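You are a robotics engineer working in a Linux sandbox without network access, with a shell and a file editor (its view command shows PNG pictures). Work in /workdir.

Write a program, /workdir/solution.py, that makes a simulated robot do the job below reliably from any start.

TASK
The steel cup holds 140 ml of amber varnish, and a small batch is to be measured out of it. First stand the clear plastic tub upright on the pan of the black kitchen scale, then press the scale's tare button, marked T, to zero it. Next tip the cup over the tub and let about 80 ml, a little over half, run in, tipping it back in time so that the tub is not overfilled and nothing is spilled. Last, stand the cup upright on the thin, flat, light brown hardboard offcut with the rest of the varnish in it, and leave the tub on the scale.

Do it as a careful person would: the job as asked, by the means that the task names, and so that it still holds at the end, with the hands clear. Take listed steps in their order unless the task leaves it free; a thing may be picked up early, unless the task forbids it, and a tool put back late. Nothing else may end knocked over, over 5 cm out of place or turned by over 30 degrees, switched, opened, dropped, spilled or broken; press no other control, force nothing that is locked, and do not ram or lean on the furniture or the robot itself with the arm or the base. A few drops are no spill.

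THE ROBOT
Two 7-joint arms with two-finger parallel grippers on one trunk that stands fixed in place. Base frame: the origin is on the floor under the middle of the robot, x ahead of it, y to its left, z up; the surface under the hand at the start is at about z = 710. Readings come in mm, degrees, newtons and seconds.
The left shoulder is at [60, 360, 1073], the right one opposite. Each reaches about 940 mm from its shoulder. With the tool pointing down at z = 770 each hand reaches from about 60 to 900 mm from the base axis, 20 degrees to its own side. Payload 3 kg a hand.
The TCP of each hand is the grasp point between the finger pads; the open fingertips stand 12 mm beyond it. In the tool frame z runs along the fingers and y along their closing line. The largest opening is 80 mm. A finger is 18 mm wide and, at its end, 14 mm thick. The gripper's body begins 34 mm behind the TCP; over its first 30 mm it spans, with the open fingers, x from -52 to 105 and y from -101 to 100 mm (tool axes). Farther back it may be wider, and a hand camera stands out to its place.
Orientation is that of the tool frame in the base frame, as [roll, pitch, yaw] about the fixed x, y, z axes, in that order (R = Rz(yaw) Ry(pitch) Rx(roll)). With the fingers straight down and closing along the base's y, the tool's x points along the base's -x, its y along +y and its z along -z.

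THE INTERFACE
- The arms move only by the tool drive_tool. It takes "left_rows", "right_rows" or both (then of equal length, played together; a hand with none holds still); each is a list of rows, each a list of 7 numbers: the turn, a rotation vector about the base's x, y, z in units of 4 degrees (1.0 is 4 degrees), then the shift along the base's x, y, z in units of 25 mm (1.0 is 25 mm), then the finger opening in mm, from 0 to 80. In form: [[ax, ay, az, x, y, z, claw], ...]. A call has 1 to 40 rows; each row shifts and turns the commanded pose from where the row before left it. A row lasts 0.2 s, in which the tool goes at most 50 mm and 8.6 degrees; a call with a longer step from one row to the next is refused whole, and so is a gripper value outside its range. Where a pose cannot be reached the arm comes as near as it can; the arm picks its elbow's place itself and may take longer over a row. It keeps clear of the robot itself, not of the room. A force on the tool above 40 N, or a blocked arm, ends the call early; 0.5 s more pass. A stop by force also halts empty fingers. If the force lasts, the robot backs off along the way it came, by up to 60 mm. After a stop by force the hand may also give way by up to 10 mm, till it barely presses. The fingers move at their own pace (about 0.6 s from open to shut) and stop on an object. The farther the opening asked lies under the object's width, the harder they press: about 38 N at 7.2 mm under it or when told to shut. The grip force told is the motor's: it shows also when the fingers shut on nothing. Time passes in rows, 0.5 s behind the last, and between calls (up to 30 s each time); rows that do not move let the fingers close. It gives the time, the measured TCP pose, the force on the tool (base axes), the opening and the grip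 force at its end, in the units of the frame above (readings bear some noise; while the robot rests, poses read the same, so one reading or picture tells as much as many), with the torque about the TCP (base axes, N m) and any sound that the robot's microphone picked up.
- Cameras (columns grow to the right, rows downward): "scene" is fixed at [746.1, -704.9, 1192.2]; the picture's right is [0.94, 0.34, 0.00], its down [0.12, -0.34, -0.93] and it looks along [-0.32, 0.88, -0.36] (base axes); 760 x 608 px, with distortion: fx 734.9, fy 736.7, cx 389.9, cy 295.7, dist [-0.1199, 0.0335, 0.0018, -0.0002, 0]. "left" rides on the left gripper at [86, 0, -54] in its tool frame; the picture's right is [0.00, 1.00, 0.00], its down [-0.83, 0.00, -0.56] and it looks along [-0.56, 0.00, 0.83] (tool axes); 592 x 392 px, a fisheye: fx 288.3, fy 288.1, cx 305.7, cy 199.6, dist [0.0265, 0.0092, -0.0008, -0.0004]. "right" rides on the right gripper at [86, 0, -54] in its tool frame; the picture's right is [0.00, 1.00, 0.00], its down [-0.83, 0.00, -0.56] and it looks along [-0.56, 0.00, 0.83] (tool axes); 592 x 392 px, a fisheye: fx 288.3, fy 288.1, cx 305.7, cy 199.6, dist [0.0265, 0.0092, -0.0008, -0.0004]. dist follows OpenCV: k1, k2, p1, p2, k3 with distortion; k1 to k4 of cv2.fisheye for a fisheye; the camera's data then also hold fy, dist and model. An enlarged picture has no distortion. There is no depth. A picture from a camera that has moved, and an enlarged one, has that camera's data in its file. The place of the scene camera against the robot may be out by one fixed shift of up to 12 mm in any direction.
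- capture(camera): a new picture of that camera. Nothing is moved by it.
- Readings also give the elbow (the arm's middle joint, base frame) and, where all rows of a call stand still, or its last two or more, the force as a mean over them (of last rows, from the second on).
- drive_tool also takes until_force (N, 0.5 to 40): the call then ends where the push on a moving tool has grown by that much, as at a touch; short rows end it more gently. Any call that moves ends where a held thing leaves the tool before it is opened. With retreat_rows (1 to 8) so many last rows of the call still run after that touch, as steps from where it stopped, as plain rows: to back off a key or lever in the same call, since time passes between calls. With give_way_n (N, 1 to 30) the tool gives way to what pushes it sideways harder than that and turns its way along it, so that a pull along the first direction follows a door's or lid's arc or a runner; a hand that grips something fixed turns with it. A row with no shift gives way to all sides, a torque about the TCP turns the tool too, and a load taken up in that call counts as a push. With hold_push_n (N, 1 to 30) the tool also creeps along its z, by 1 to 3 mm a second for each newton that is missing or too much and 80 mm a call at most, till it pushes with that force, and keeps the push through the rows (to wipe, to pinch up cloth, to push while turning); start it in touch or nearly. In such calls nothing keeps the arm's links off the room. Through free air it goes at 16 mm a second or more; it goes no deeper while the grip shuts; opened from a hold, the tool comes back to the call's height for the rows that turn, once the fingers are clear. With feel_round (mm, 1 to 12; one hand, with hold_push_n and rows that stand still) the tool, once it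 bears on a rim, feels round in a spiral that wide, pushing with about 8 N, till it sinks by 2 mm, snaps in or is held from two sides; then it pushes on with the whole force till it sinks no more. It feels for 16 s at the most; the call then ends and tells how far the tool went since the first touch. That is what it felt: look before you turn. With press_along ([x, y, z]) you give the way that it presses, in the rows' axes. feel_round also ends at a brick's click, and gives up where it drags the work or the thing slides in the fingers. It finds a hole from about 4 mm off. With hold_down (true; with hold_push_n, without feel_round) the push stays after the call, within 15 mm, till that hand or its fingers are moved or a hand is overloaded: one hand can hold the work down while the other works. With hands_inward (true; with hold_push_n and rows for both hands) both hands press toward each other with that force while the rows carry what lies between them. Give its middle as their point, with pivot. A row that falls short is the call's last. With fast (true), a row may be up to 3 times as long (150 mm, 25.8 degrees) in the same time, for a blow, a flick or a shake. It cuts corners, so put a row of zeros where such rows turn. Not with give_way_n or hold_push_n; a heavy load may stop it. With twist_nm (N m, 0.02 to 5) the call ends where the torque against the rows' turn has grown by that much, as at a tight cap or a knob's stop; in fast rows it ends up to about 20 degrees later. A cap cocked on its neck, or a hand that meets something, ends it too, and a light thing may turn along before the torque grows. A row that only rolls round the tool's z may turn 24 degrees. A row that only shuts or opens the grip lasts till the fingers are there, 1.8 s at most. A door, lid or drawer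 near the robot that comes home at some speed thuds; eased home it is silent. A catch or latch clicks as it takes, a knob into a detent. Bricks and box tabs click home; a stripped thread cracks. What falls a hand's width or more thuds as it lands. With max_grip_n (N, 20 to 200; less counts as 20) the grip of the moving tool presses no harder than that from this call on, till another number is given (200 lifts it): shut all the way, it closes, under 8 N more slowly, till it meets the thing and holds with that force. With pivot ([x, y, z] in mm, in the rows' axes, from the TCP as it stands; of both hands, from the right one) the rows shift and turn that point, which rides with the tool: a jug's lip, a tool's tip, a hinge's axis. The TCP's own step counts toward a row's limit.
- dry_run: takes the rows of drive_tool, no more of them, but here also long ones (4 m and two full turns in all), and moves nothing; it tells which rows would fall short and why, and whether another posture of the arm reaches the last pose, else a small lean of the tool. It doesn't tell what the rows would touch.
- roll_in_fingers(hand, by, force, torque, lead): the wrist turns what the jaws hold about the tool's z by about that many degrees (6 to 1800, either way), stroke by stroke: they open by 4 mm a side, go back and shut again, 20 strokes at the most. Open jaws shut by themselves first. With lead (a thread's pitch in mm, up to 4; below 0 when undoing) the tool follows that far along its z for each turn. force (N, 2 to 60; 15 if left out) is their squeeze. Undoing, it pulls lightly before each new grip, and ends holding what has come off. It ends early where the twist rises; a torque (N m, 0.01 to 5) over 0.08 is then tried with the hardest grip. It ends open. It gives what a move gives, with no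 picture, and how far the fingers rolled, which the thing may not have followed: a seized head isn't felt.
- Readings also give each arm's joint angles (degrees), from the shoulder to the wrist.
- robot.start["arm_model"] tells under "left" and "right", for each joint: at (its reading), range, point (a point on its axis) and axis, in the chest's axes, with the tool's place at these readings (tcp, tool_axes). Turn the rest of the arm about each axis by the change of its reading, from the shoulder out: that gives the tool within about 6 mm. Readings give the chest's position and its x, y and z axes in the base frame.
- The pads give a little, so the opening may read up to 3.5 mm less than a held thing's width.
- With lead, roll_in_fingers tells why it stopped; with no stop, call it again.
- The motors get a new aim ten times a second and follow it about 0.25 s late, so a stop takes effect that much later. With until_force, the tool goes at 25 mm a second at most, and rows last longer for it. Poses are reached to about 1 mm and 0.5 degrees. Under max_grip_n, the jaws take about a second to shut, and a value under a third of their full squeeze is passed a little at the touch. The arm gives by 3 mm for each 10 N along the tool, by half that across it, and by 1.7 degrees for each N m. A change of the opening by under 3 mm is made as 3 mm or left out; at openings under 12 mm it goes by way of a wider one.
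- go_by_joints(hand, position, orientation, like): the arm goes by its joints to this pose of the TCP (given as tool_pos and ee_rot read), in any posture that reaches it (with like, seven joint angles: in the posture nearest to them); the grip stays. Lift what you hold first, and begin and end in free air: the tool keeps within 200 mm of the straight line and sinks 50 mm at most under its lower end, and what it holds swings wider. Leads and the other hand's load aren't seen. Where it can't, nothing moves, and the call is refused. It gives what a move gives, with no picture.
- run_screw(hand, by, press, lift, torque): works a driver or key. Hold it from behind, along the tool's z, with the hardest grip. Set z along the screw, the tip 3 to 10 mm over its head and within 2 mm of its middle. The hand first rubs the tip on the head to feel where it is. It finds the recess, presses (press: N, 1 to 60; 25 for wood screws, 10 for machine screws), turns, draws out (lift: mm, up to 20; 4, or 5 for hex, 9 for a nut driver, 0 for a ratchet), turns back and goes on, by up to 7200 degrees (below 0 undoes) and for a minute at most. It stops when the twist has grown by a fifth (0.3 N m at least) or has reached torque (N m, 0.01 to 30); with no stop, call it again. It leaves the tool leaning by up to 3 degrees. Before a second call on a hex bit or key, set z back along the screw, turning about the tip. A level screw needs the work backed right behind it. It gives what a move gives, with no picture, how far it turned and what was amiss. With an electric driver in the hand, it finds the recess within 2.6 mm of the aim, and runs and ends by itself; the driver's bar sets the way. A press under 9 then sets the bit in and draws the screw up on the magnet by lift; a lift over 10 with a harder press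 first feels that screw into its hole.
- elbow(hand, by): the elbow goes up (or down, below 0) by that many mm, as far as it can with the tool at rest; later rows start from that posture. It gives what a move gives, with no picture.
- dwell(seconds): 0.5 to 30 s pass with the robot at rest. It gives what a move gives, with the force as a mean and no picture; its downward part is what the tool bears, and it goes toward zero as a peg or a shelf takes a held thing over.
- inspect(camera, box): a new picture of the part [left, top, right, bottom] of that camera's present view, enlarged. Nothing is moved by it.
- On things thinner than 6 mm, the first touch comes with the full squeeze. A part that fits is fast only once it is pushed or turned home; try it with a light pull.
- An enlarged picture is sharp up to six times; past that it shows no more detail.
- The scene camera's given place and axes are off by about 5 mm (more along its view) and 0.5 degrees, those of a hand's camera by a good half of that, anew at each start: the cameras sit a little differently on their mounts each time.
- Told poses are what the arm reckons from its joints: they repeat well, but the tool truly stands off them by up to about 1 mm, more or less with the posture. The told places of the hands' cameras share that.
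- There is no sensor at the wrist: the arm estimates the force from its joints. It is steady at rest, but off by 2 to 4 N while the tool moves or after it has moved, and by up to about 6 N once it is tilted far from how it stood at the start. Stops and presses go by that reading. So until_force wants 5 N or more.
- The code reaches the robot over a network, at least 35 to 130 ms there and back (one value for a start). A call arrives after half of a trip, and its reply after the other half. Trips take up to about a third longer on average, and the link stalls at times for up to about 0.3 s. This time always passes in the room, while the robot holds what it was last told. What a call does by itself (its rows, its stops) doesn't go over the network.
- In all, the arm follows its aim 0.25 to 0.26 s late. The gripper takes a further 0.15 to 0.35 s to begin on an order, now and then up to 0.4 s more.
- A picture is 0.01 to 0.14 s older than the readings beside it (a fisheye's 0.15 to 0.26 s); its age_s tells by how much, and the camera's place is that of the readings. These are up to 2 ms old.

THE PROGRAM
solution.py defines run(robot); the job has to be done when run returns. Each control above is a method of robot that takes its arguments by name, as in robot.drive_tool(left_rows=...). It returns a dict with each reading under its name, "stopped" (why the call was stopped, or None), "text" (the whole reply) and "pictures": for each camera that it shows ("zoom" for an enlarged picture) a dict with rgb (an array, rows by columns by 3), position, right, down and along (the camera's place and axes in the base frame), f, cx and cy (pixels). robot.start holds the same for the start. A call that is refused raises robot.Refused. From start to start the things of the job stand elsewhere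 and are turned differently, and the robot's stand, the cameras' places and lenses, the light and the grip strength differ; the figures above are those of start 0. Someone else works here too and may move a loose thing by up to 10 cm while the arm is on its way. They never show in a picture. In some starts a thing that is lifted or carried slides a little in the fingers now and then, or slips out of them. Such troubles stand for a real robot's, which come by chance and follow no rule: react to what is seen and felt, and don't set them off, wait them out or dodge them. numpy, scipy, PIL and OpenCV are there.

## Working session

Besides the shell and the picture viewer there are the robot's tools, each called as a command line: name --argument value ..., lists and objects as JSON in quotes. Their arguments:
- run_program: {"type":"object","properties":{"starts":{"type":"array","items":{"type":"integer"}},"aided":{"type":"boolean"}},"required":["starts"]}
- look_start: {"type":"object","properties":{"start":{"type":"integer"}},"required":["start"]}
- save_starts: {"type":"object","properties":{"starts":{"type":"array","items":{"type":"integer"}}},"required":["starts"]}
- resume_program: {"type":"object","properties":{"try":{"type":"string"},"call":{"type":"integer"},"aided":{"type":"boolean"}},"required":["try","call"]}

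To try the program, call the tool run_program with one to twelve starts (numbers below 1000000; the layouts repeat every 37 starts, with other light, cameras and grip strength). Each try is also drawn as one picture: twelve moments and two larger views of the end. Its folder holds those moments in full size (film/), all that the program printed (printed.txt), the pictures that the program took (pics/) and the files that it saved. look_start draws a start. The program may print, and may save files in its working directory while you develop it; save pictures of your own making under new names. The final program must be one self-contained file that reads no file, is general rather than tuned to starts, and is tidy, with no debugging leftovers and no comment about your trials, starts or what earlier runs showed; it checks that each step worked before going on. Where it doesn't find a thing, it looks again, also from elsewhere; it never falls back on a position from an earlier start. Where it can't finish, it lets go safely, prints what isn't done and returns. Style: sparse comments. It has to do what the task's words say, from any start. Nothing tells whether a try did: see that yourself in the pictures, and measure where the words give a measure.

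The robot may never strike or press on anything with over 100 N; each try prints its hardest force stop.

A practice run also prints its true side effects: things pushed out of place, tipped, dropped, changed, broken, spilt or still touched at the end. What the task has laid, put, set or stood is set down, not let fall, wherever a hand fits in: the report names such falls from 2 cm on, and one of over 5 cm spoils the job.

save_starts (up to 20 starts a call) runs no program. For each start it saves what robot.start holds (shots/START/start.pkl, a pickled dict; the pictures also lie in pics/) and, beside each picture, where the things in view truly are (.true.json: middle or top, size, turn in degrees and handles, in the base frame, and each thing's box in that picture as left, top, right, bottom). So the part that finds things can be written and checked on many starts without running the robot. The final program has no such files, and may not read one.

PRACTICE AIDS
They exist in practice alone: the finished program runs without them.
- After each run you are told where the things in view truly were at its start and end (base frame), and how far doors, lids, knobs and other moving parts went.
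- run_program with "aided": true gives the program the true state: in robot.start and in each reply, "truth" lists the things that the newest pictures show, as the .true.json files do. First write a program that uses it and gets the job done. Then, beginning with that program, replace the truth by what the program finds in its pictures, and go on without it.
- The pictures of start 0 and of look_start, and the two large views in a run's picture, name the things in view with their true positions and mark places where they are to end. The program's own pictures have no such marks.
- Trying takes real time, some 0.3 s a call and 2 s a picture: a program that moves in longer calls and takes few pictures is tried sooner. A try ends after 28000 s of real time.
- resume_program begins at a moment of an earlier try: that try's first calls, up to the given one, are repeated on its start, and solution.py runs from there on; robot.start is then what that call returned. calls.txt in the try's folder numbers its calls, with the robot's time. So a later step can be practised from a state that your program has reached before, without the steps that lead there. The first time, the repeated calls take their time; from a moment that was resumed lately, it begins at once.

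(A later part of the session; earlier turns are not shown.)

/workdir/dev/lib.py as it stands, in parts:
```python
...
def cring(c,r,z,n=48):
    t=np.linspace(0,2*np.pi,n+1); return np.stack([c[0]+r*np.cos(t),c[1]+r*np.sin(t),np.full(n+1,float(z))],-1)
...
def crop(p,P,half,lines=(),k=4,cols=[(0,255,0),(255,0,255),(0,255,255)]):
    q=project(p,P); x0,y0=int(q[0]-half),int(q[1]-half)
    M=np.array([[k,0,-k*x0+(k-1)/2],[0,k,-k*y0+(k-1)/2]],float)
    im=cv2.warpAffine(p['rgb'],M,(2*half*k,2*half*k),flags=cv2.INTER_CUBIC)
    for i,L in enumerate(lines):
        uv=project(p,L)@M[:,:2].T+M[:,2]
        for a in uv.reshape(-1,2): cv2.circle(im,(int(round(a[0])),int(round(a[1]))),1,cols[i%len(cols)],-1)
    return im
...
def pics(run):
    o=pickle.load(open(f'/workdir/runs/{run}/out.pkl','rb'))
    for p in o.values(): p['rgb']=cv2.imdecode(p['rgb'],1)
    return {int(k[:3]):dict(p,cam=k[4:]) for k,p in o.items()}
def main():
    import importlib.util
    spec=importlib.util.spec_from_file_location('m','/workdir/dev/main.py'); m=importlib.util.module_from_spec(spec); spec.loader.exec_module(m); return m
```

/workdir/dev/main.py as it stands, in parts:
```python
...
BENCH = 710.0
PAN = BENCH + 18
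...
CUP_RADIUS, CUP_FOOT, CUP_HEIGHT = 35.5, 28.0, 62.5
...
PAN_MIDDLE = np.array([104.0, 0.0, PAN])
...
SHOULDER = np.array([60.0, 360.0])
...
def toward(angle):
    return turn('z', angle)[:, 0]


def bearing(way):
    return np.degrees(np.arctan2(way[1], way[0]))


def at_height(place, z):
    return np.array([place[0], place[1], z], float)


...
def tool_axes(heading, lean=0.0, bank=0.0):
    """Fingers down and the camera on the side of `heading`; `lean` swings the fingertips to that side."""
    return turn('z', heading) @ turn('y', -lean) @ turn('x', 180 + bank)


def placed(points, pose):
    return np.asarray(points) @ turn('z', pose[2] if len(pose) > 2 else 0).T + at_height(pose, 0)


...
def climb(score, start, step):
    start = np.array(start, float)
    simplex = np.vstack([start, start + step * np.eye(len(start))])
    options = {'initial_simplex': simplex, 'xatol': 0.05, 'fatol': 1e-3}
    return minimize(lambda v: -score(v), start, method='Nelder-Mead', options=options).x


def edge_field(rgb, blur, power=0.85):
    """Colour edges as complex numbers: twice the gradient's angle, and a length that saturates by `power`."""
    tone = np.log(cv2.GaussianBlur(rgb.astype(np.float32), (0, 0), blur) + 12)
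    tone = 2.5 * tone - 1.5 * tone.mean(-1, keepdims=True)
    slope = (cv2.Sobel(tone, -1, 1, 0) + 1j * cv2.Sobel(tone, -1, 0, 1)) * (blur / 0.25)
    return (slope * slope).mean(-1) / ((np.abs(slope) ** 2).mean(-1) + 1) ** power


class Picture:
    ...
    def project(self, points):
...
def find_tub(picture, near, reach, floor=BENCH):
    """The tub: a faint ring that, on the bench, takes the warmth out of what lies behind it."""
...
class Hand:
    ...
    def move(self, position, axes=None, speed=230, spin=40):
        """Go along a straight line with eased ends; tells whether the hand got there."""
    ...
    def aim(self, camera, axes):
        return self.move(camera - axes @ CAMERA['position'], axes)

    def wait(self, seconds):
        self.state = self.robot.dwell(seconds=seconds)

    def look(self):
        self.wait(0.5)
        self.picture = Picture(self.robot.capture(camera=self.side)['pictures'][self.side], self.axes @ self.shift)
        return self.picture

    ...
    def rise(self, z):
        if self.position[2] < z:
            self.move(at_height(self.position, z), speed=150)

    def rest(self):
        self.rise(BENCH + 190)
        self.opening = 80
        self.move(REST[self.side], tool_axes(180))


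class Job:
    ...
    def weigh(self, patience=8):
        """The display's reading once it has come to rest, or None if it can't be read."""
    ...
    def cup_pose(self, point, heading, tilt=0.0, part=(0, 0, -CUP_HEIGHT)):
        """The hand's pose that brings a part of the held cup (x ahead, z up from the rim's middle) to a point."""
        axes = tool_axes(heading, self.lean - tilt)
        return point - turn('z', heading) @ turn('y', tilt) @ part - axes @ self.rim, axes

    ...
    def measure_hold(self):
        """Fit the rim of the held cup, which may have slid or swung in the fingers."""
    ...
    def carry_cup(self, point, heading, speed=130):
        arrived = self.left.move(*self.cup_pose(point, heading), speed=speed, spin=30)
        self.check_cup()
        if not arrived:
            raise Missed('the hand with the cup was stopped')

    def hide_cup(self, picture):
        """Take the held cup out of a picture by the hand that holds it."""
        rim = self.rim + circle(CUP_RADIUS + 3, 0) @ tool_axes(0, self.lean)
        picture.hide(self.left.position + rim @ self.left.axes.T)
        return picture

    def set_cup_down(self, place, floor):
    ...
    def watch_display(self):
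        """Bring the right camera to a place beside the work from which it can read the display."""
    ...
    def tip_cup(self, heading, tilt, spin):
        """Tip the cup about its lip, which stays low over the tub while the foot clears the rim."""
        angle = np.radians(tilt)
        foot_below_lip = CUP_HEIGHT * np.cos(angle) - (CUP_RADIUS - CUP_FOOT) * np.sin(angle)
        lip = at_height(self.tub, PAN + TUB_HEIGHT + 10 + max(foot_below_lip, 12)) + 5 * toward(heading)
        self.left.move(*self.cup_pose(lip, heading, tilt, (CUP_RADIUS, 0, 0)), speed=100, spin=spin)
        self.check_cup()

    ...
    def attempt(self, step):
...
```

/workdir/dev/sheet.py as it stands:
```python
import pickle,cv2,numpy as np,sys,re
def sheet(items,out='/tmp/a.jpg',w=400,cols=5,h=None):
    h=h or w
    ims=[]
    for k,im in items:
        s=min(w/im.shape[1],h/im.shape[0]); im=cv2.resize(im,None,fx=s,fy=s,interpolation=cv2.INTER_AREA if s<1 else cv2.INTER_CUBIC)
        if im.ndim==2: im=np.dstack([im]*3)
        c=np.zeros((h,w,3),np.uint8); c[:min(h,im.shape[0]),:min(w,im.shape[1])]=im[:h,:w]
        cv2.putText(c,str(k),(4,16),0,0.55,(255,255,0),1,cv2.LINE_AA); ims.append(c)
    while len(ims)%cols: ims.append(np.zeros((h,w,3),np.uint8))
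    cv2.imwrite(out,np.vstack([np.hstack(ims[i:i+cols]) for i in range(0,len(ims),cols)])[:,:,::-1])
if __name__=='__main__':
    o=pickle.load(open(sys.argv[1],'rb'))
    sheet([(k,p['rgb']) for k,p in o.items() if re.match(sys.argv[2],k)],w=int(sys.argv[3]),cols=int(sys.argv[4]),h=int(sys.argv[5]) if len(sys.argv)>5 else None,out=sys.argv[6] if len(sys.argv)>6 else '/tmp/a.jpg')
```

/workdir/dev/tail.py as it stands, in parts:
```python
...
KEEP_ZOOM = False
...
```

```bash
cd /workdir && ls runs/009_start0 runs/008_start0 runs/007_start0; cat runs/009_start0/printed.txt; cat runs/008_start0/printed.txt; cat shots/0/pics/*scene*.true.json | head -c 3000
```

```text
runs/007_start0:
calls.txt
film
film.png
glyphs.pkl
log.txt
out.pkl
pics
printed.txt
solution.py

runs/008_start0:
calls.txt
film
film.png
printed.txt
solution.py

runs/009_start0:
calls.txt
film
film.png
pics
printed.txt
solution.py
0 True [180.0, -39.6, -124.9] [0.7, -0.5, -1.7] 68.6
20 True [-179.9, -19.4, -125.3] [0.8, 0.2, -2.3] 68.6
35 True [-179.7, -4.5, -125.0] [1.1, -0.5, -2.9] 68.6
45 True [-179.8, 5.3, -124.8] [1.0, -0.6, -3.1] 68.6
55 True [179.9, 15.8, -125.1] [2.2, -1.0, -2.4] 68.6
65 True [179.8, 25.3, -124.9] [1.8, -0.9, -1.4] 68.6
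75 True [-179.8, 35.4, -125.0] [1.6, -0.1, -1.7] 68.2
85 True [179.8, 45.6, -125.1] [0.7, 0.5, -1.3] 68.2
95 True [179.7, 55.7, -125.2] [2.3, 0.7, -1.7] 68.2
[0.2, 0.0, -1.1]
{"time_s": 0.0, "things": [{"name": "clear plastic tub", "centre": [478.0, -98.0, 732.0], "size": [98.0, 96.0, 44.0], "yaw": 102.0, "tilt": 0, "foot_top_z": [710.0, 754.0], "box": [303, 424, 395, 500]}, {"name": "kitchen scale pan", "top": [718.0, 70.0, 728.0], "size": [146.0, 140.0], "yaw": -90.0}, {"name": "kitchen scale tare button", "centre": [614.0, 15.0, 729.0], "handles": [[614.0, 15.0, 731.0]], "moves": "slides", "axis": [0.0, 0.0, -1.0], "now": -0.0, "shut_open": [0.0, 2.0], "box": [491, 431, 506, 442]}, {"name": "steel varnish cup", "centre": [593.0, -76.0, 742.0], "size": [72.0, 70.0, 63.0], "yaw": 2.0, "tilt": 0, "foot_top_z": [710.0, 773.0], "box": [425, 423, 497, 509]}, {"name": "hardboard offcut", "centre": [322.0, 162.0, 712.0], "size": [108.0, 173.0, 3.0], "yaw": -140.0, "tilt": 0, "foot_top_z": [710.0, 713.0], "box": [290, 329, 365, 385]}, {"name": "vice jaw", "centre": [532.0, 350.0, 780.0], "moves": "slides", "axis": [0.0, 1.0, 0.0], "now": 0.0, "shut_open": [0.0, 80.0], "box": [452, 244, 546, 344]}, {"name": "cotton rag", "centre": [573.0, -433.0, 715.0], "corners": [[482.0, -531.0, 713.0], [665.0, -529.0, 712.0], [658.0, -333.0, 711.0], [481.0, -339.0, 714.0]], "top_z": 733.0, "own_corners": [[658.0, -333.0, 711.0], [481.0, -339.0, 714.0], [482.0, -531.0, 713.0], [665.0, -529.0, 712.0]], "lies_open": 0.87}, {"name": "vice screw bar", "centre": [532.0, 425.0, 756.0], "handles": [[532.0, 427.0, 756.0]], "moves": "turns", "axis": [0.0, -1.0, 0.0], "pivot": [532.0, 409.0, 756.0], "now": 0.0, "shut_open": [0.0, 200.0], "box": [455, 276, 555, 294]}, {"name": "reel of solder", "centre":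 [685.0, -65.0, 725.0], "size": [58.0, 55.0, 30.0], "yaw": -180.0, "tilt": 0, "foot_top_z": [710.0, 740.0], "box": [520, 465, 578, 522]}, {"name": "soldering station switch", "centre": [743.0, -312.0, 744.0], "handles": [[739.0, -312.0, 742.0]], "moves": "turns", "axis": [0.0, 1.0, 0.0], "pivot": [758.0, -312.0, 750.0], "now": -22.0, "shut_open": [-22.0, 22.0]}, {"name": "soldering iron", "centre": [727.0, -155.0, 752.0], "size": [206.0, 24.0, 24.0], "yaw": 180.0, "tilt": 2, "foot_top_z": [737.0, 767.0], "box": [469, 509, 710, 567]}, {"name": "soldering iron rest", "centre": [740.0, -155.0, 737.0], "size": [150.0, 60.0, 55.0], "yaw": 180.0, "tilt": 0, "foot_top_z": [710.0, 765.0], "box": [503, 499, 679, 604]}, {"name": "kitchen scale", "centre": [700.0, 70.0, 719.0], "size": [170.0, 220.0, 18.0], "yaw": -90.0, "tilt": 0, "foot_top_z": [710.0, 728.0], "box": [481, 381, 676, 488]}, {"name": "soldering station", "centre": [820.0, -280.0, 752.0], "size": [120.0, 110.0, 85.0], "yaw": 180.0, "tilt": 0, "foot_top_z": [710.0, 795.0], "box": [609, 558, 783, 616]}, {"name": "red test prod", "centre": [655.0, -510.0, 718.0], "size": [130.0, 20.0, 17.0], "yaw": 180.0, "tilt": 0, "foot_top_z": [710.0, 727.0]}, {"name": "paint brush", "centre": [780.0, 310.0, 718.0], "size": [220.0, 51.0, 17.0], "yaw": -177.0, "tilt": 0, "foot_top_z": [710.0, 727.0], "handles": [[
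```

```bash
cd /workdir && cat > dev/e7.py <<'EOF'
def dev_run(robot):
    job = Job(robot)
    for step in job.survey, job.stand_tub, job.tare: job.attempt(step)
    job.right.rest(); job.attempt(job.take_cup)
    heading = bearing(job.tub - SHOULDER) - 80
    job.carry_cup(at_height(job.tub, BENCH + 100) - 75 * toward(heading), heading)
    job.watch_display(); job.measure_hold()
    tub = find_tub(job.hide_cup(job.left.picture), placed(PAN_MIDDLE, job.scale), 45, PAN)
    if tub is not None: job.tub = tub
    job.tip_cup(heading, 0, 20)
    res = []
    for tilt in [20, 26, 30, 34, 38, 44, 50, 56, 62, 68, 74, 80, 87]:
        job.tip_cup(heading, tilt, 10)
        job.left.wait(6 if tilt < 87 else 30)
        res.append((tilt, job.weigh(1)))
    print(res)
    for back in np.linspace(tilt, 0, 4)[1:]: job.tip_cup(heading, back, 35)
    job.left.wait(5); print(job.weigh())
    robot.capture(camera='left'); robot.capture(camera='right'); robot.capture(camera='scene')
    job.right.rest(); job.left.rise(BENCH + 160); job.set_cup_down(job.cup, BENCH); job.left.rest()
    global KEEP_ZOOM; KEEP_ZOOM = True
    job.right.aim(at_height(job.tub, PAN + 75) + [-130, -130, 0], tool_axes(225, 35)); job.right.look()
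EOF
cat dev/main.py dev/tail.py dev/e7.py > solution.py
```

```text
(no output)
```

run_program --starts '[0,2,4,8]' --aided true

```text
start 0: the program ran to its end; ended at 296 s after 145 calls; force stops 1, the hardest at 44 N; side effects: varnish cup is still touched; picture: runs/010_start0/film.png
truly, at the start (base frame, mm): clear plastic tub middle [478.0, -98.0, 732.0], turned 102.0 degrees; kitchen scale pan top [718.0, 70.0, 728.0], turned -90.0 degrees; kitchen scale tare button middle [614.0, 15.0, 729.0], slid to -0.0 (shut 0.0, open 2.0); steel varnish cup middle [593.0, -76.0, 742.0], turned 2.0 degrees; hardboard offcut middle [322.0, 162.0, 712.0], turned -140.0 degrees; vice jaw middle [532.0, 350.0, 780.0], slid to 0.0 (shut 0.0, open 80.0); cotton rag middle [573.0, -433.0, 715.0], its own corners [[658.0, -333.0, 711.0], [481.0, -339.0, 714.0], [482.0, -531.0, 713.0], [665.0, -529.0, 712.0]], 87% lying open; vice screw bar middle [532.0, 425.0, 756.0], turned to 0.0 degrees (shut 0.0, open 200.0); reel of solder middle [685.0, -65.0, 725.0], turned -180.0 degrees; soldering station switch middle [743.0, -312.0, 744.0], turned to -22.0 degrees (shut -22.0, open 22.0); soldering iron middle [727.0, -155.0, 752.0], turned 180.0 degrees; soldering iron rest middle [740.0, -155.0, 737.0], turned 180.0 degrees; kitchen scale middle [700.0, 70.0, 719.0], turned -90.0 degrees; soldering station middle [820.0, -280.0, 752.0], turned 180.0 degrees; red test prod middle [655.0, -510.0, 718.0], turned 180.0 degrees; paint brush middle [780.0, 310.0, 718.0], turned -177.0 degrees
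truly, at the end (base frame, mm): clear plastic tub middle [717.0, 70.0, 750.0], turned 88.0 degrees; kitchen scale pan top [718.0, 70.0, 728.0], turned -90.0 degrees; kitchen scale tare button middle [614.0, 15.0, 729.0], slid to -0.0 (shut 0.0, open 2.0); steel varnish cup middle [613.0, -46.0, 746.0], turned 0.0 degrees; hardboard offcut middle [322.0, 162.0, 712.0], turned -140.0 degrees; reel of solder middle [685.0, -65.0, 725.0], turned -180.0 degrees; soldering iron rest middle [740.0, -155.0, 737.0], turned 180.0 degrees; soldering iron middle [727.0, -155.0, 752.0], turned 180.0 degrees; kitchen scale middle [700.0, 70.0, 719.0], turned -90.0 degrees; vice jaw middle [532.0, 350.0, 780.0], slid to 0.0 (shut 0.0, open 80.0); soldering station switch middle [743.0, -312.0, 744.0], turned to -22.0 degrees (shut -22.0, open 22.0); soldering station middle [820.0, -280.0, 752.0], turned 180.0 degrees; tin of insulating varnish middle [900.0, 60.0, 768.0], turned -90.0 degrees; lid middle [900.0, 60.0, 829.0], turned -90.0 degrees; lab oven heat dial middle [572.0, 740.0, 972.0], turned to -0.0 degrees (shut 0.0, open 270.0); soldering iron lead middle [948.0, -149.0, 717.0]
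truly, parts that move: kitchen scale tare button slides from 0 (shut) to 2 (open) mm: -0 at the start, -0 to 1.5 on the way, -0 at the end; vice jaw slides from 0 (shut) to 80 (open) mm: 0 at the start, 0 to 0 on the way, 0 at the end; vice screw bar turns from 0 (shut) to 200 (open) degrees: 0 at the start, 0 to 0 on the way, 0 at the end; soldering station switch turns from -22 (shut) to 22 (open) degrees: -22 at the start, -22 to -22 on the way, -22 at the end; lab oven heat dial turns from 0 (shut) to 270 (open) degrees: -0 at the start, -0 to -0 on the way, -0 at the end
[(20, 0), (26, 0), (30, 0), (34, 4), (38, 14), (44, 33), (50, 53), (56, 74), (62, 89), (68, 103), (74, 113), (80, 120), (87, 120)]
121
STOP 294.9 [601.3, -75.5, 756.2] stopped in row 17 (right hand): the force on the tool passed its limit at 44 N (the readings are fro

start 2: the program ran to its end; ended at 296 s after 144 calls; force stops 0; side effects: none; picture: runs/010_start2/film.png
truly, at the start (base frame, mm): clear plastic tub middle [552.0, -112.0, 732.0], turned -64.0 degrees; kitchen scale pan top [768.0, 120.0, 728.0], turned -90.0 degrees; kitchen scale tare button middle [664.0, 65.0, 729.0], slid to -0.0 (shut 0.0, open 2.0); steel varnish cup middle [514.0, 15.0, 742.0], turned -177.0 degrees; hardboard offcut middle [332.0, 210.0, 712.0], turned -126.0 degrees; vice jaw middle [582.0, 400.0, 780.0], slid to 0.0 (shut 0.0, open 80.0); soldering iron middle [777.0, -105.0, 752.0], turned 180.0 degrees; soldering station switch middle [793.0, -262.0, 744.0], turned to -22.0 degrees (shut -22.0, open 22.0); reel of solder middle [735.0, -15.0, 725.0], turned 180.0 degrees; vice screw bar middle [582.0, 475.0, 756.0], turned to 0.0 degrees (shut 0.0, open 200.0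); soldering iron rest middle [790.0, -105.0, 737.0], turned 180.0 degrees; soldering station middle [870.0, -230.0, 752.0], turned 180.0 degrees; cotton rag middle [623.0, -383.0, 715.0], its own corners [[708.0, -283.0, 711.0], [531.0, -289.0, 714.0], [532.0, -481.0, 713.0], [714.0, -480.0, 712.0]], 87% lying open
truly, at the end (base frame, mm): clear plastic tub middle [765.0, 116.0, 750.0], turned -79.0 degrees; kitchen scale pan top [768.0, 120.0, 728.0], turned -90.0 degrees; kitchen scale tare button middle [664.0, 65.0, 729.0], slid to -0.0 (shut 0.0, open 2.0); steel varnish cup middle [514.0, 14.0, 742.0], turned -176.0 degrees; hardboard offcut middle [332.0, 210.0, 712.0], turned -126.0 degrees; reel of solder middle [735.0, -15.0, 725.0], turned 180.0 degrees; soldering iron rest middle [790.0, -105.0, 737.0], turned 180.0 degrees; kitchen scale middle [750.0, 120.0, 719.0], turned -90.0 degrees; soldering iron middle [777.0, -105.0, 752.0], turned 180.0 degrees; vice jaw middle [582.0, 400.0, 780.0], slid to 0.0 (shut 0.0, open 80.0); soldering station switch middle [793.0, -262.0, 744.0], turned to -22.0 degrees (shut -22.0, open 22.0); vice screw bar middle [582.0, 475.0, 756.0], turned to 0.0 degrees (shut 0.0, open 200.0); soldering station middle [870.0, -230.0, 752.0], turned 180.0 degrees; tin of insulating varnish middle [950.0, 110.0, 768.0], turned -90.0 degrees; lid middle [950.0, 110.0, 829.0], turned -90.0 degrees; cotton rag middle [623.0, -383.0, 715.0], its own corners [[708.0, -283.0, 711.0], [531.0, -289.0, 714.0], [532.0, -481.0, 713.0], [714.0, -480.0, 712.0]], 87% lying open
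truly, parts that move: kitchen scale tare button slides from 0 (shut) to 2 (open) mm: -0 at the start, -0 to 1.5 on the way, -0 at the end; vice jaw slides from 0 (shut) to 80 (open) mm: 0 at the start, 0 to 0 on the way, 0 at the end; soldering station switch turns from -22 (shut) to 22 (open) degrees: -22 at the start, -22 to -22 on the way, -22 at the end; vice screw bar turns from 0 (shut) to 200 (open) degrees: 0 at the start, 0 to 0 on the way, 0 at the end; lab oven heat dial turns from 0 (shut) to 270 (open) degrees: -0 at the start, -0 to -0 on the way, -0 at the end
[(20, 0), (26, 0), (30, 0), (34, 3), (38, 11), (44, 29), (50, 52), (56, 70), (62, 86), (68, 101), (74, 111), (80, 120), (87, 122)]
122

start 4: the program ran to its end; ended at 300 s after 144 calls; force stops 1, the hardest at 40 N; side effects: none; picture: runs/010_start4/film.png
truly, at the start (base frame, mm): clear plastic tub middle [530.0, -165.0, 732.0], turned 75.0 degrees; kitchen scale pan top [718.0, 70.0, 728.0], turned -90.0 degrees; kitchen scale tare button middle [614.0, 15.0, 729.0], slid to -0.0 (shut 0.0, open 2.0); steel varnish cup middle [451.0, -33.0, 742.0], turned 118.0 degrees; hardboard offcut middle [329.0, 150.0, 712.0], turned 59.0 degrees; vice jaw middle [532.0, 350.0, 780.0], slid to 0.0 (shut 0.0, open 80.0); vice screw bar middle [532.0, 425.0, 756.0], turned to 0.0 degrees (shut 0.0, open 200.0); paint brush middle [780.0, 310.0, 718.0], turned -177.0 degrees; kitchen scale middle [700.0, 70.0, 719.0], turned -90.0 degrees; lid middle [900.0, 60.0, 829.0], turned -90.0 degrees; soldering station switch middle [743.0, -312.0, 744.0], turned to -22.0 degrees (shut -22.0, open 22.0); soldering iron middle [727.0, -155.0, 752.0], turned 180.0 degrees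; oil can middle [950.0, 220.0, 803.0], turned -120.0 degrees; soldering station middle [820.0, -280.0, 752.0], turned 180.0 degrees; soldering iron rest middle [740.0, -155.0, 737.0], turned 180.0 degrees; reel of solder middle [685.0, -65.0, 725.0], turned 180.0 degrees
truly, at the end (base frame, mm): clear plastic tub middle [714.0, 68.0, 750.0], turned 65.0 degrees; kitchen scale pan top [718.0, 70.0, 728.0], turned -90.0 degrees; kitchen scale tare button middle [614.0, 15.0, 729.0], slid to -0.0 (shut 0.0, open 2.0); steel varnish cup middle [450.0, -34.0, 742.0], turned 119.0 degrees; hardboard offcut middle [329.0, 150.0, 712.0], turned 59.0 degrees; reel of solder middle [685.0, -65.0, 725.0], turned 180.0 degrees; kitchen scale middle [700.0, 70.0, 719.0], turned -90.0 degrees; soldering iron rest middle [740.0, -155.0, 737.0], turned 180.0 degrees; soldering iron middle [727.0, -155.0, 752.0], turned 180.0 degrees; vice jaw middle [532.0, 350.0, 780.0], slid to 0.0 (shut 0.0, open 80.0); vice screw bar middle [532.0, 425.0, 756.0], turned to 0.0 degrees (shut 0.0, open 200.0); soldering station switch middle [743.0, -312.0, 744.0], turned to -22.0 degrees (shut -22.0, open 22.0); soldering station middle [820.0, -280.0, 752.0], turned 180.0 degrees; tin of insulating varnish middle [900.0, 60.0, 768.0], turned -90.0 degrees; lid middle [900.0, 60.0, 829.0], turned -90.0 degrees; soldering iron lead middle [948.0, -149.0, 717.0]
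truly, parts that move: kitchen scale tare button slides from 0 (shut) to 2 (open) mm: -0 at the start, -0 to 1.3 on the way, -0 at the end; vice jaw slides from 0 (shut) to 80 (open) mm: 0 at the start, 0 to 0 on the way, 0 at the end; vice screw bar turns from 0 (shut) to 200 (open) degrees: 0 at the start, 0 to 0 on the way, 0 at the end; soldering station switch turns from -22 (shut) to 22 (open) degrees: -22 at the start, -22 to -22 on the way, -22 at the end
[(20, 0), (26, 0), (30, 0), (34, 4), (38, 12), (44, 29), (50, 51), (56, 70), (62, 87), (68, 101), (74, 112), (80, 120), (87, 120)]
120
STOP 298.6 [602.2, -54.9, 724.7] stopped in row 19 (right hand): the force on the tool passed its limit at 40 N (the readings are fro

start 8: the program ran to its end; ended at 284 s after 145 calls; force stops 1, the hardest at 40 N; side effects: varnish cup tipped; picture: runs/010_start8/film.png
truly, at the start (base frame, mm): clear plastic tub middle [522.0, -257.0, 732.0], turned -175.0 degrees; kitchen scale pan top [718.0, 20.0, 728.0], turned -90.0 degrees; kitchen scale tare button middle [614.0, -35.0, 729.0], slid to -0.0 (shut 0.0, open 2.0); steel varnish cup middle [519.0, -49.0, 742.0], turned 4.0 degrees; hardboard offcut middle [300.0, 201.0, 712.0], turned 52.0 degrees; vice jaw middle [532.0, 300.0, 780.0], slid to 0.0 (shut 0.0, open 80.0); vice screw bar middle [532.0, 375.0, 756.0], turned to 0.0 degrees (shut 0.0, open 200.0); soldering station switch middle [743.0, -362.0, 744.0], turned to -22.0 degrees (shut -22.0, open 22.0); soldering iron middle [727.0, -205.0, 752.0], turned 180.0 degrees; soldering station middle [820.0, -330.0, 752.0], turned 180.0 degrees; cotton rag middle [573.0, -483.0, 715.0], its own corners [[658.0, -383.0, 711.0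], [481.0, -389.0, 714.0], [482.0, -581.0, 713.0], [664.0, -579.0, 712.0]], 87% lying open; soldering iron rest middle [740.0, -205.0, 737.0], turned 180.0 degrees; kitchen scale middle [700.0, 20.0, 719.0], turned -90.0 degrees; red test prod middle [655.0, -560.0, 718.0], turned 180.0 degrees; paint brush middle [780.0, 260.0, 718.0], turned -177.0 degrees; reel of solder middle [685.0, -115.0, 725.0], turned 180.0 degrees
truly, at the end (base frame, mm): clear plastic tub middle [716.0, 18.0, 750.0], turned 172.0 degrees; kitchen scale pan top [718.0, 20.0, 728.0], turned -90.0 degrees; kitchen scale tare button middle [614.0, -35.0, 729.0], slid to -0.0 (shut 0.0, open 2.0); steel varnish cup middle [526.0, -20.0, 741.0], turned -75.0 degrees; hardboard offcut middle [300.0, 201.0, 712.0], turned 52.0 degrees; reel of solder middle [693.0, -109.0, 725.0], turned 179.0 degrees; kitchen scale middle [700.0, 20.0, 719.0], turned -90.0 degrees; soldering iron rest middle [740.0, -205.0, 737.0], turned 180.0 degrees; soldering iron middle [727.0, -205.0, 752.0], turned 180.0 degrees; vice screw bar middle [532.0, 375.0, 756.0], turned to 0.0 degrees (shut 0.0, open 200.0); vice jaw middle [532.0, 300.0, 780.0], slid to 0.0 (shut 0.0, open 80.0); soldering station switch middle [743.0, -362.0, 744.0], turned to -22.0 degrees (shut -22.0, open 22.0); tin of insulating varnish middle [900.0, 10.0, 768.0], turned -90.0 degrees; soldering station middle [820.0, -330.0, 752.0], turned 180.0 degrees; lid middle [900.0, 10.0, 829.0], turned -90.0 degrees; soldering iron lead middle [948.0, -199.0, 717.0]
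truly, parts that move: kitchen scale tare button slides from 0 (shut) to 2 (open) mm: -0 at the start, -0 to 1.6 on the way, -0 at the end; vice jaw slides from 0 (shut) to 80 (open) mm: 0 at the start, 0 to 0 on the way, 0 at the end; vice screw bar turns from 0 (shut) to 200 (open) degrees: 0 at the start, 0 to 0 on the way, 0 at the end; soldering station switch turns from -22 (shut) to 22 (open) degrees: -22 at the start, -22 to -22 on the way, -22 at the end; lab oven heat dial turns from 0 (shut) to 270 (open) degrees: -0 at the start, -0 to -0 on the way, -0 at the end
[(20, 0), (26, 0), (30, 0), (34, 0), (38, 8), (44, 22), (50, 43), (56, 63), (62, 82), (68, 96), (74, 108), (80, 118), (87, 126)]
126
STOP 283.4 [609.6, -97.3, 724.9] stopped in row 18 (right hand): the force on the tool passed its limit at 40 N (the readings are fro
```

```bash
cd /workdir && python3 - <<'EOF'
exec(open('dev/lib.py').read())
o=pics('010_start2')
print([(k,p['cam']) for k,p in o.items()])
ks=sorted(o)[-4:]
ims=[]
for k in ks:
    p=o[k]; 
    try:
        ims.append((f"{k} {p['cam']}",crop(p,np.array([765,116,745.]),70,k=5)))
    except Exception as e: print(e)
sheet(ims,w=700,cols=2,h=700)
EOF
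```

```text
[(0, 'left'), (1, 'right'), (2, 'right'), (3, 'right'), (4, 'right'), (5, 'right'), (6, 'right'), (7, 'right'), (8, 'left'), (9, 'left'), (10, 'left'), (11, 'right'), (12, 'left'), (13, 'left'), (14, 'right'), (15, 'scene'), (16, 'right')]
```

View /tmp/a.jpg

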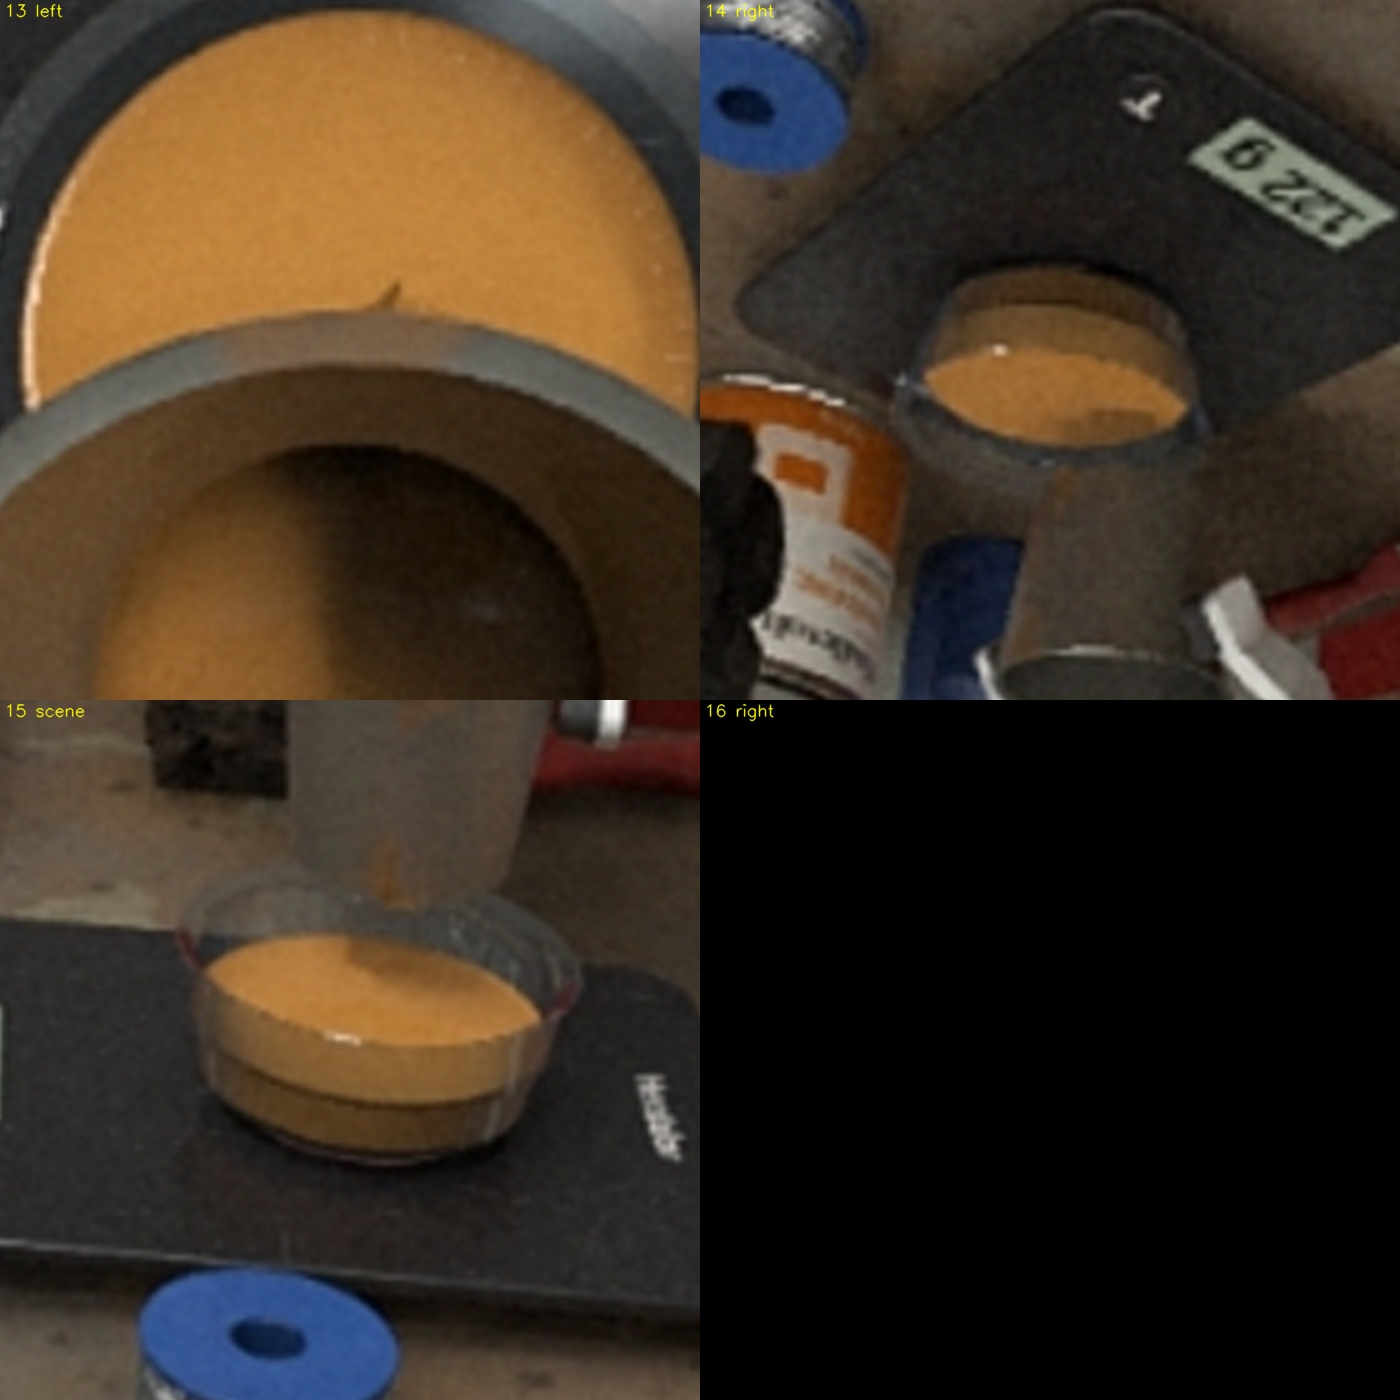

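```bash
cd /workdir && python3 - <<'EOF'
exec(open('dev/lib.py').read())
m=main()
for run,c in [('010_start2',(765,116)),('010_start0',(717,70)),('010_start4',(714,68)),('010_start8',(716,18))]:
    o=pics(run)
    ks=[k for k in o if o[k]['cam']=='scene']; k=ks[-1]
    p=o[k]
    # work in undistorted-agnostic way using dev project
    rgb=p['rgb'].astype(np.float32)
    ims=[]
    def sc(v,rings):
        s=0
        for r,z,w in rings(v):
            L=cring(v[:2],r,z,96); uv=project(p,L)@[1,1j]
            mid,way=(uv[1:]+uv[:-1])/2,np.exp(2j*np.angle(np.diff(uv)))
            e=-(m.map_coordinates(F,[mid.imag,mid.real],order=1)/way).real
            s+=w*e.mean()
        return s
    F=m.edge_field(p['rgb'],0.8)
    best=None
    for dx in(-8,0,8):
      for dy in(-8,0,8):
        for h in (16,20,24,28):
            rings=lambda v:[(48.5,771+v[2],1),(40,729+v[2],1),(v[3],728+v[2]+v[4],1.5)]
            v=m.climb(lambda v:sc(v,rings)-0.002*v[2]**2,[c[0]+dx,c[1]+dy,0,42,h],1.5)
            s=sc(v,rings)
            if best is None or s>best[0]: best=(s,v)
    s,v=best; print(run,round(s,2),v)
    im=crop(p,np.array([*v[:2],750.]),60,[cring(v[:2],r,z) for r,z,w in rings(v)],k=7)
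    cv2.imwrite(f'/tmp/{run}.png',im[...,::-1])
sheet([(r,cv2.imread(f'/tmp/{r}.png')[...,::-1]) for r in ['010_start2','010_start0','010_start4','010_start8']],w=700,cols=2,h=700)
EOF
```

```text
010_start2 3.16 [767.91 114.88   5.08  44.15  24.54]
010_start0 2.99 [720.38  75.74   5.07  43.91  24.09]
010_start4 2.5 [721.76  62.17   5.12  43.96  16.95]
010_start8 2.79 [722.42  48.63  -1.75  44.17  19.  ]
```

View /tmp/a.jpg

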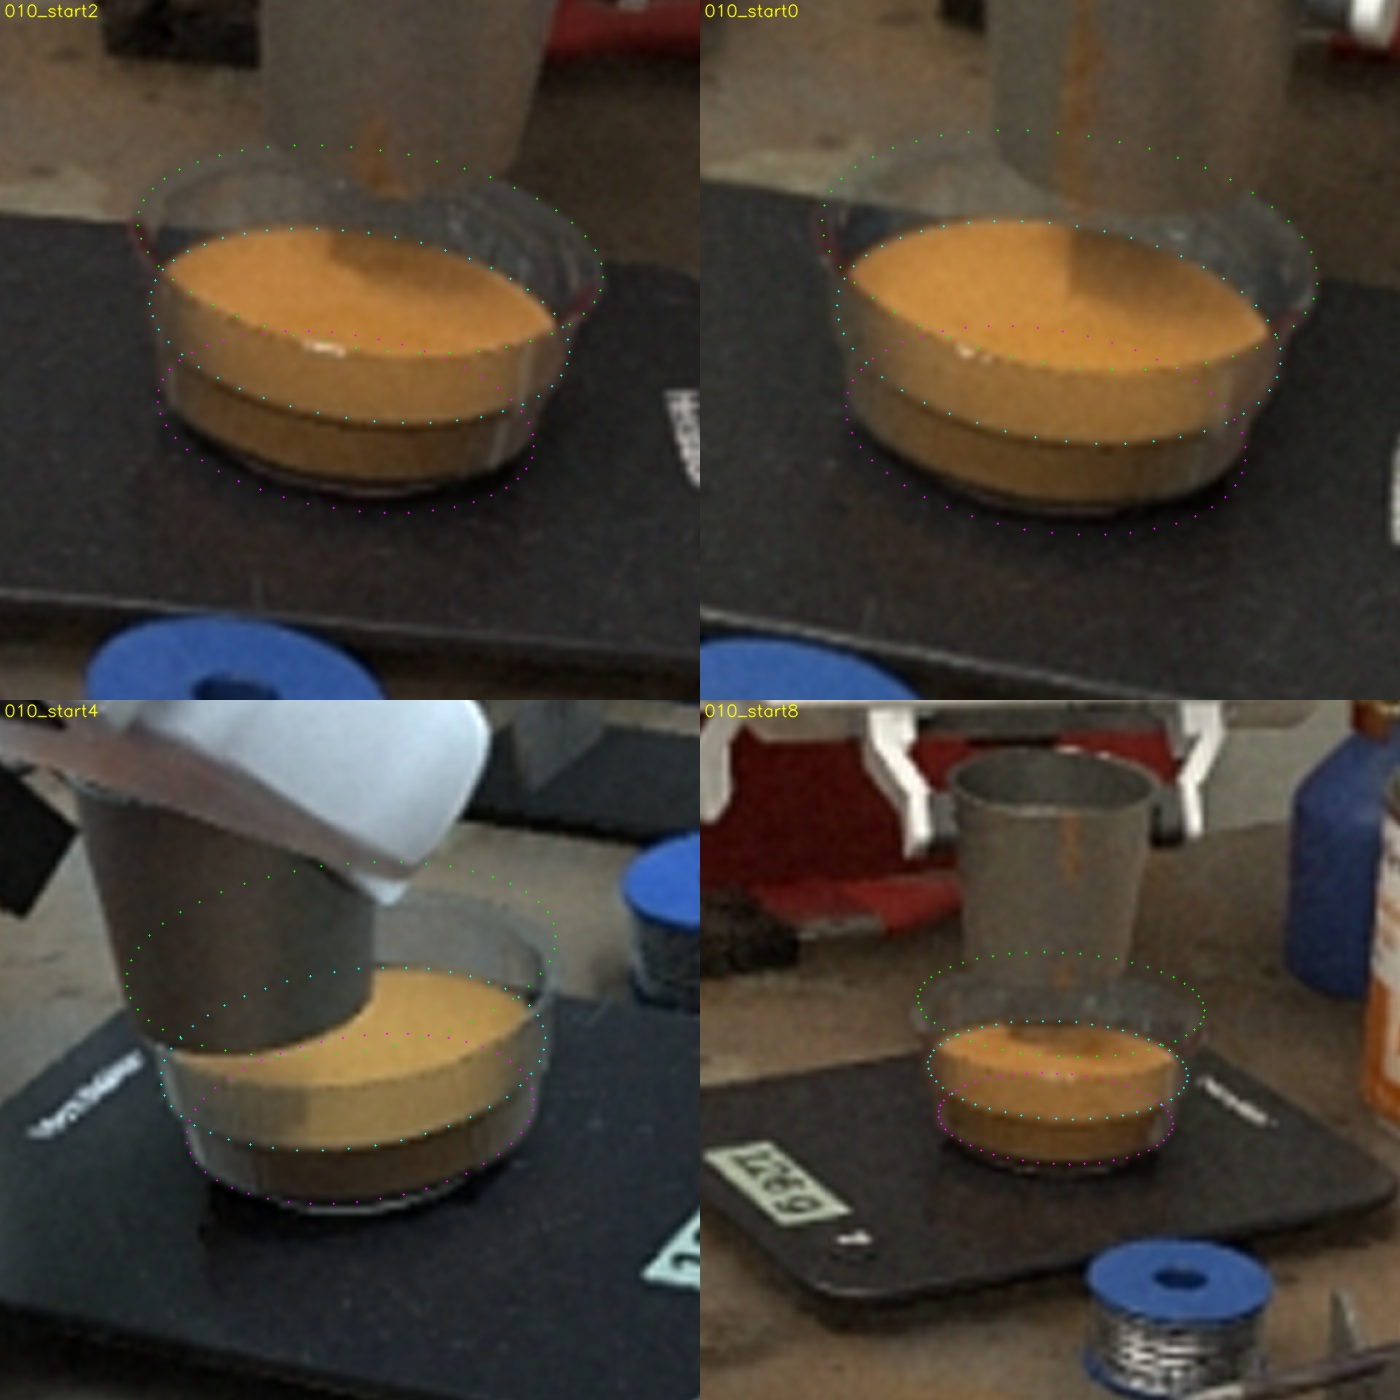

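```bash
cd /workdir && tail -22 runs/008_start0/solution.py; cat runs/008_start0/printed.txt; sed -n 55,75p runs/007_start0/calls.txt | cut -c1-150
cat > dev/e8.py <<'EOF'
def run(robot):
    job = Job(robot); job.left.opening = 0
    job.rim = np.array([10.9, -0.1, -10.3]); job.lean = 39.5
    job.scale = np.array([614., 70., 0.]); job.tub = np.array([717., 71.]); job.tub_floor = PAN
    heading = bearing(job.tub - SHOULDER) - 80
    job.carry_cup(at_height(job.tub, BENCH + 100) - 75 * toward(heading), heading)
    job.watch_display()
    job.tip_cup(heading, 0, 20)
    for tilt in np.linspace(20, TILT, 5):
        job.tip_cup(heading, tilt, 10); job.left.wait(3)
    for back in np.linspace(tilt, 0, 4)[1:]: job.tip_cup(heading, back, 35)
    job.left.wait(5); print('grams', job.weigh())
    job.right.rest()
    heading = -125
    lip = np.array([520., -40., 850.])
    for tilt in [0, 20, 35, 45, 55, 65, 75, 85, 95]:
        job.left.move(*job.cup_pose(lip, heading, tilt, (CUP_RADIUS, 0, 0)), speed=100, spin=15); job.left.wait(3)
    job.left.wait(30); job.left.wait(20)
    for tilt in [60, 30, 0]:
        job.left.move(*job.cup_pose(lip, heading, tilt, (CUP_RADIUS, 0, 0)), speed=100, spin=15)
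    job.left.wait(30)
    robot.capture(camera='left')
EOF
(cat dev/main.py; echo "TILT = 55"; cat dev/e8.py) > solution.py
```

```text
             ('pouring the varnish', job.pour),
             ('standing the cup on the offcut', job.stand_cup)]
    for number, (_, step) in enumerate(steps):
        try:
            job.attempt(step)
        except (Failed, robot.Refused) as reason:
            print(f"Not done: {', '.join(name for name, _ in steps[number:])} ({reason}).")
            break
    else:
        print(f'Done: the tub holds {job.grams} g, about {job.grams / GRAMS_PER_ML:.0f} ml.')
    job.clear_hands()
def run(robot):
    job = Job(robot); job.left.opening = 0
    job.rim = np.array([10.9, -0.1, -10.3]); job.lean = 38.8; job.tub = np.array([520., 60.])
    heading = -103.8
    job.carry_cup(at_height(job.tub, BENCH + 100) - 30 * toward(heading), heading)
    job.tip_cup(heading, 0, 20)
    for tilt in [20, 28, 32] + list(range(36, 74, 3)):
        job.tip_cup(heading, tilt, 15); job.left.wait(6.7)
    job.left.wait(10)
    for back in np.linspace(tilt, 0, 4)[1:]: job.tip_cup(heading, back, 35)
    job.left.wait(8)
55 82.5 s drive_tool
56 84.1 s drive_tool
57 86.6 s drive_tool
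58 87.7 s dwell
59 87.8 s capture
60 92.0 s drive_tool
61 95.3 s drive_tool
62 96.4 s dwell
63 96.5 s capture
64 98.3 s dwell
65 98.5 s inspect
66 100.0 s dwell
67 100.1 s inspect
68 101.4 s dwell
69 101.5 s capture
70 103.5 s drive_tool
71 106.1 s drive_tool
72 107.6 s dwell
73 107.7 s inspect
74 109.2 s dwell
75 109.4 s inspect
```

resume_program --try "runs/007_start0" --call 58 --aided true

```text
start 0: the program ran to its end; ended at 294 s after 53 calls; force stops 0; side effects: spilled 55 ml or g; varnish cup is still touched; something was spilt; picture: runs/011_start0/film.png
truly, at the start (base frame, mm): clear plastic tub middle [478.0, -98.0, 732.0], turned 102.0 degrees; kitchen scale pan top [718.0, 70.0, 728.0], turned -90.0 degrees; kitchen scale tare button middle [614.0, 15.0, 729.0], slid to -0.0 (shut 0.0, open 2.0); steel varnish cup middle [593.0, -76.0, 742.0], turned 2.0 degrees; hardboard offcut middle [322.0, 162.0, 712.0], turned -140.0 degrees; vice jaw middle [532.0, 350.0, 780.0], slid to 0.0 (shut 0.0, open 80.0); cotton rag middle [573.0, -433.0, 715.0], its own corners [[658.0, -333.0, 711.0], [481.0, -339.0, 714.0], [482.0, -531.0, 713.0], [665.0, -529.0, 712.0]], 87% lying open; vice screw bar middle [532.0, 425.0, 756.0], turned to 0.0 degrees (shut 0.0, open 200.0); reel of solder middle [685.0, -65.0, 725.0], turned -180.0 degrees; soldering station switch middle [743.0, -312.0, 744.0], turned to -22.0 degrees (shut -22.0, open 22.0); soldering iron middle [727.0, -155.0, 752.0], turned 180.0 degrees; soldering iron rest middle [740.0, -155.0, 737.0], turned 180.0 degrees; kitchen scale middle [700.0, 70.0, 719.0], turned -90.0 degrees; soldering station middle [820.0, -280.0, 752.0], turned 180.0 degrees; red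 test prod middle [655.0, -510.0, 718.0], turned 180.0 degrees; paint brush middle [780.0, 310.0, 718.0], turned -177.0 degrees
truly, at the end (base frame, mm): clear plastic tub middle [717.0, 71.0, 750.0], turned 88.0 degrees; kitchen scale pan top [718.0, 70.0, 728.0], turned -90.0 degrees; kitchen scale tare button middle [614.0, 15.0, 729.0], slid to -0.0 (shut 0.0, open 2.0); steel varnish cup middle [540.0, -11.0, 818.0], turned 0.0 degrees; hardboard offcut middle [322.0, 162.0, 712.0], turned -140.0 degrees; reel of solder middle [685.0, -65.0, 725.0], turned -180.0 degrees; kitchen scale middle [700.0, 70.0, 719.0], turned -90.0 degrees; soldering iron rest middle [740.0, -155.0, 737.0], turned 180.0 degrees; soldering iron middle [727.0, -155.0, 752.0], turned 180.0 degrees; cotton rag middle [573.0, -433.0, 715.0], its own corners [[658.0, -333.0, 711.0], [481.0, -339.0, 714.0], [482.0, -531.0, 713.0], [665.0, -529.0, 712.0]], 87% lying open; vice jaw middle [532.0, 350.0, 780.0], slid to 0.0 (shut 0.0, open 80.0); lid middle [900.0, 60.0, 829.0], turned -90.0 degrees; tin of insulating varnish middle [900.0, 60.0, 768.0], turned -90.0 degrees; soldering station switch middle [743.0, -312.0, 744.0], turned to -22.0 degrees (shut -22.0, open 22.0); red test prod middle [655.0, -510.0, 718.0], turned 180.0 degrees; soldering station middle [820.0, -280.0, 752.0], turned 180.0 degrees
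truly, parts that move: kitchen scale tare button slides from 0 (shut) to 2 (open) mm: -0 at the start, -0 to -0 on the way, -0 at the end; vice jaw slides from 0 (shut) to 80 (open) mm: 0 at the start, 0 to 0 on the way, 0 at the end; vice screw bar turns from 0 (shut) to 200 (open) degrees: 0 at the start, 0 to 0 on the way, 0 at the end; soldering station switch turns from -22 (shut) to 22 (open) degrees: -22 at the start, -22 to -22 on the way, -22 at the end
grams 58
```

```bash
cd /workdir && ls runs/011_start0/pics runs/009_start0/pics | head -20; python3 - <<'EOF'
exec(open('dev/lib.py').read())
f1=sorted(glob.glob('runs/011_start0/pics/*left.png'))[-1]; f2=sorted(glob.glob('runs/009_start0/pics/*left.png'))[-1]
ims=[(f,cv2.imread(f)[...,::-1]) for f in (f1,f2)]
sheet(ims,w=900,cols=2,h=600)
EOF
```

```text
runs/009_start0/pics:
109_left.json
109_left.png

runs/011_start0/pics:
079_right.json
079_right.png
081_zoom.json
081_zoom.png
083_zoom.json
083_zoom.png
106_zoom.json
106_zoom.png
108_zoom.json
108_zoom.png
142_left.json
142_left.png
```

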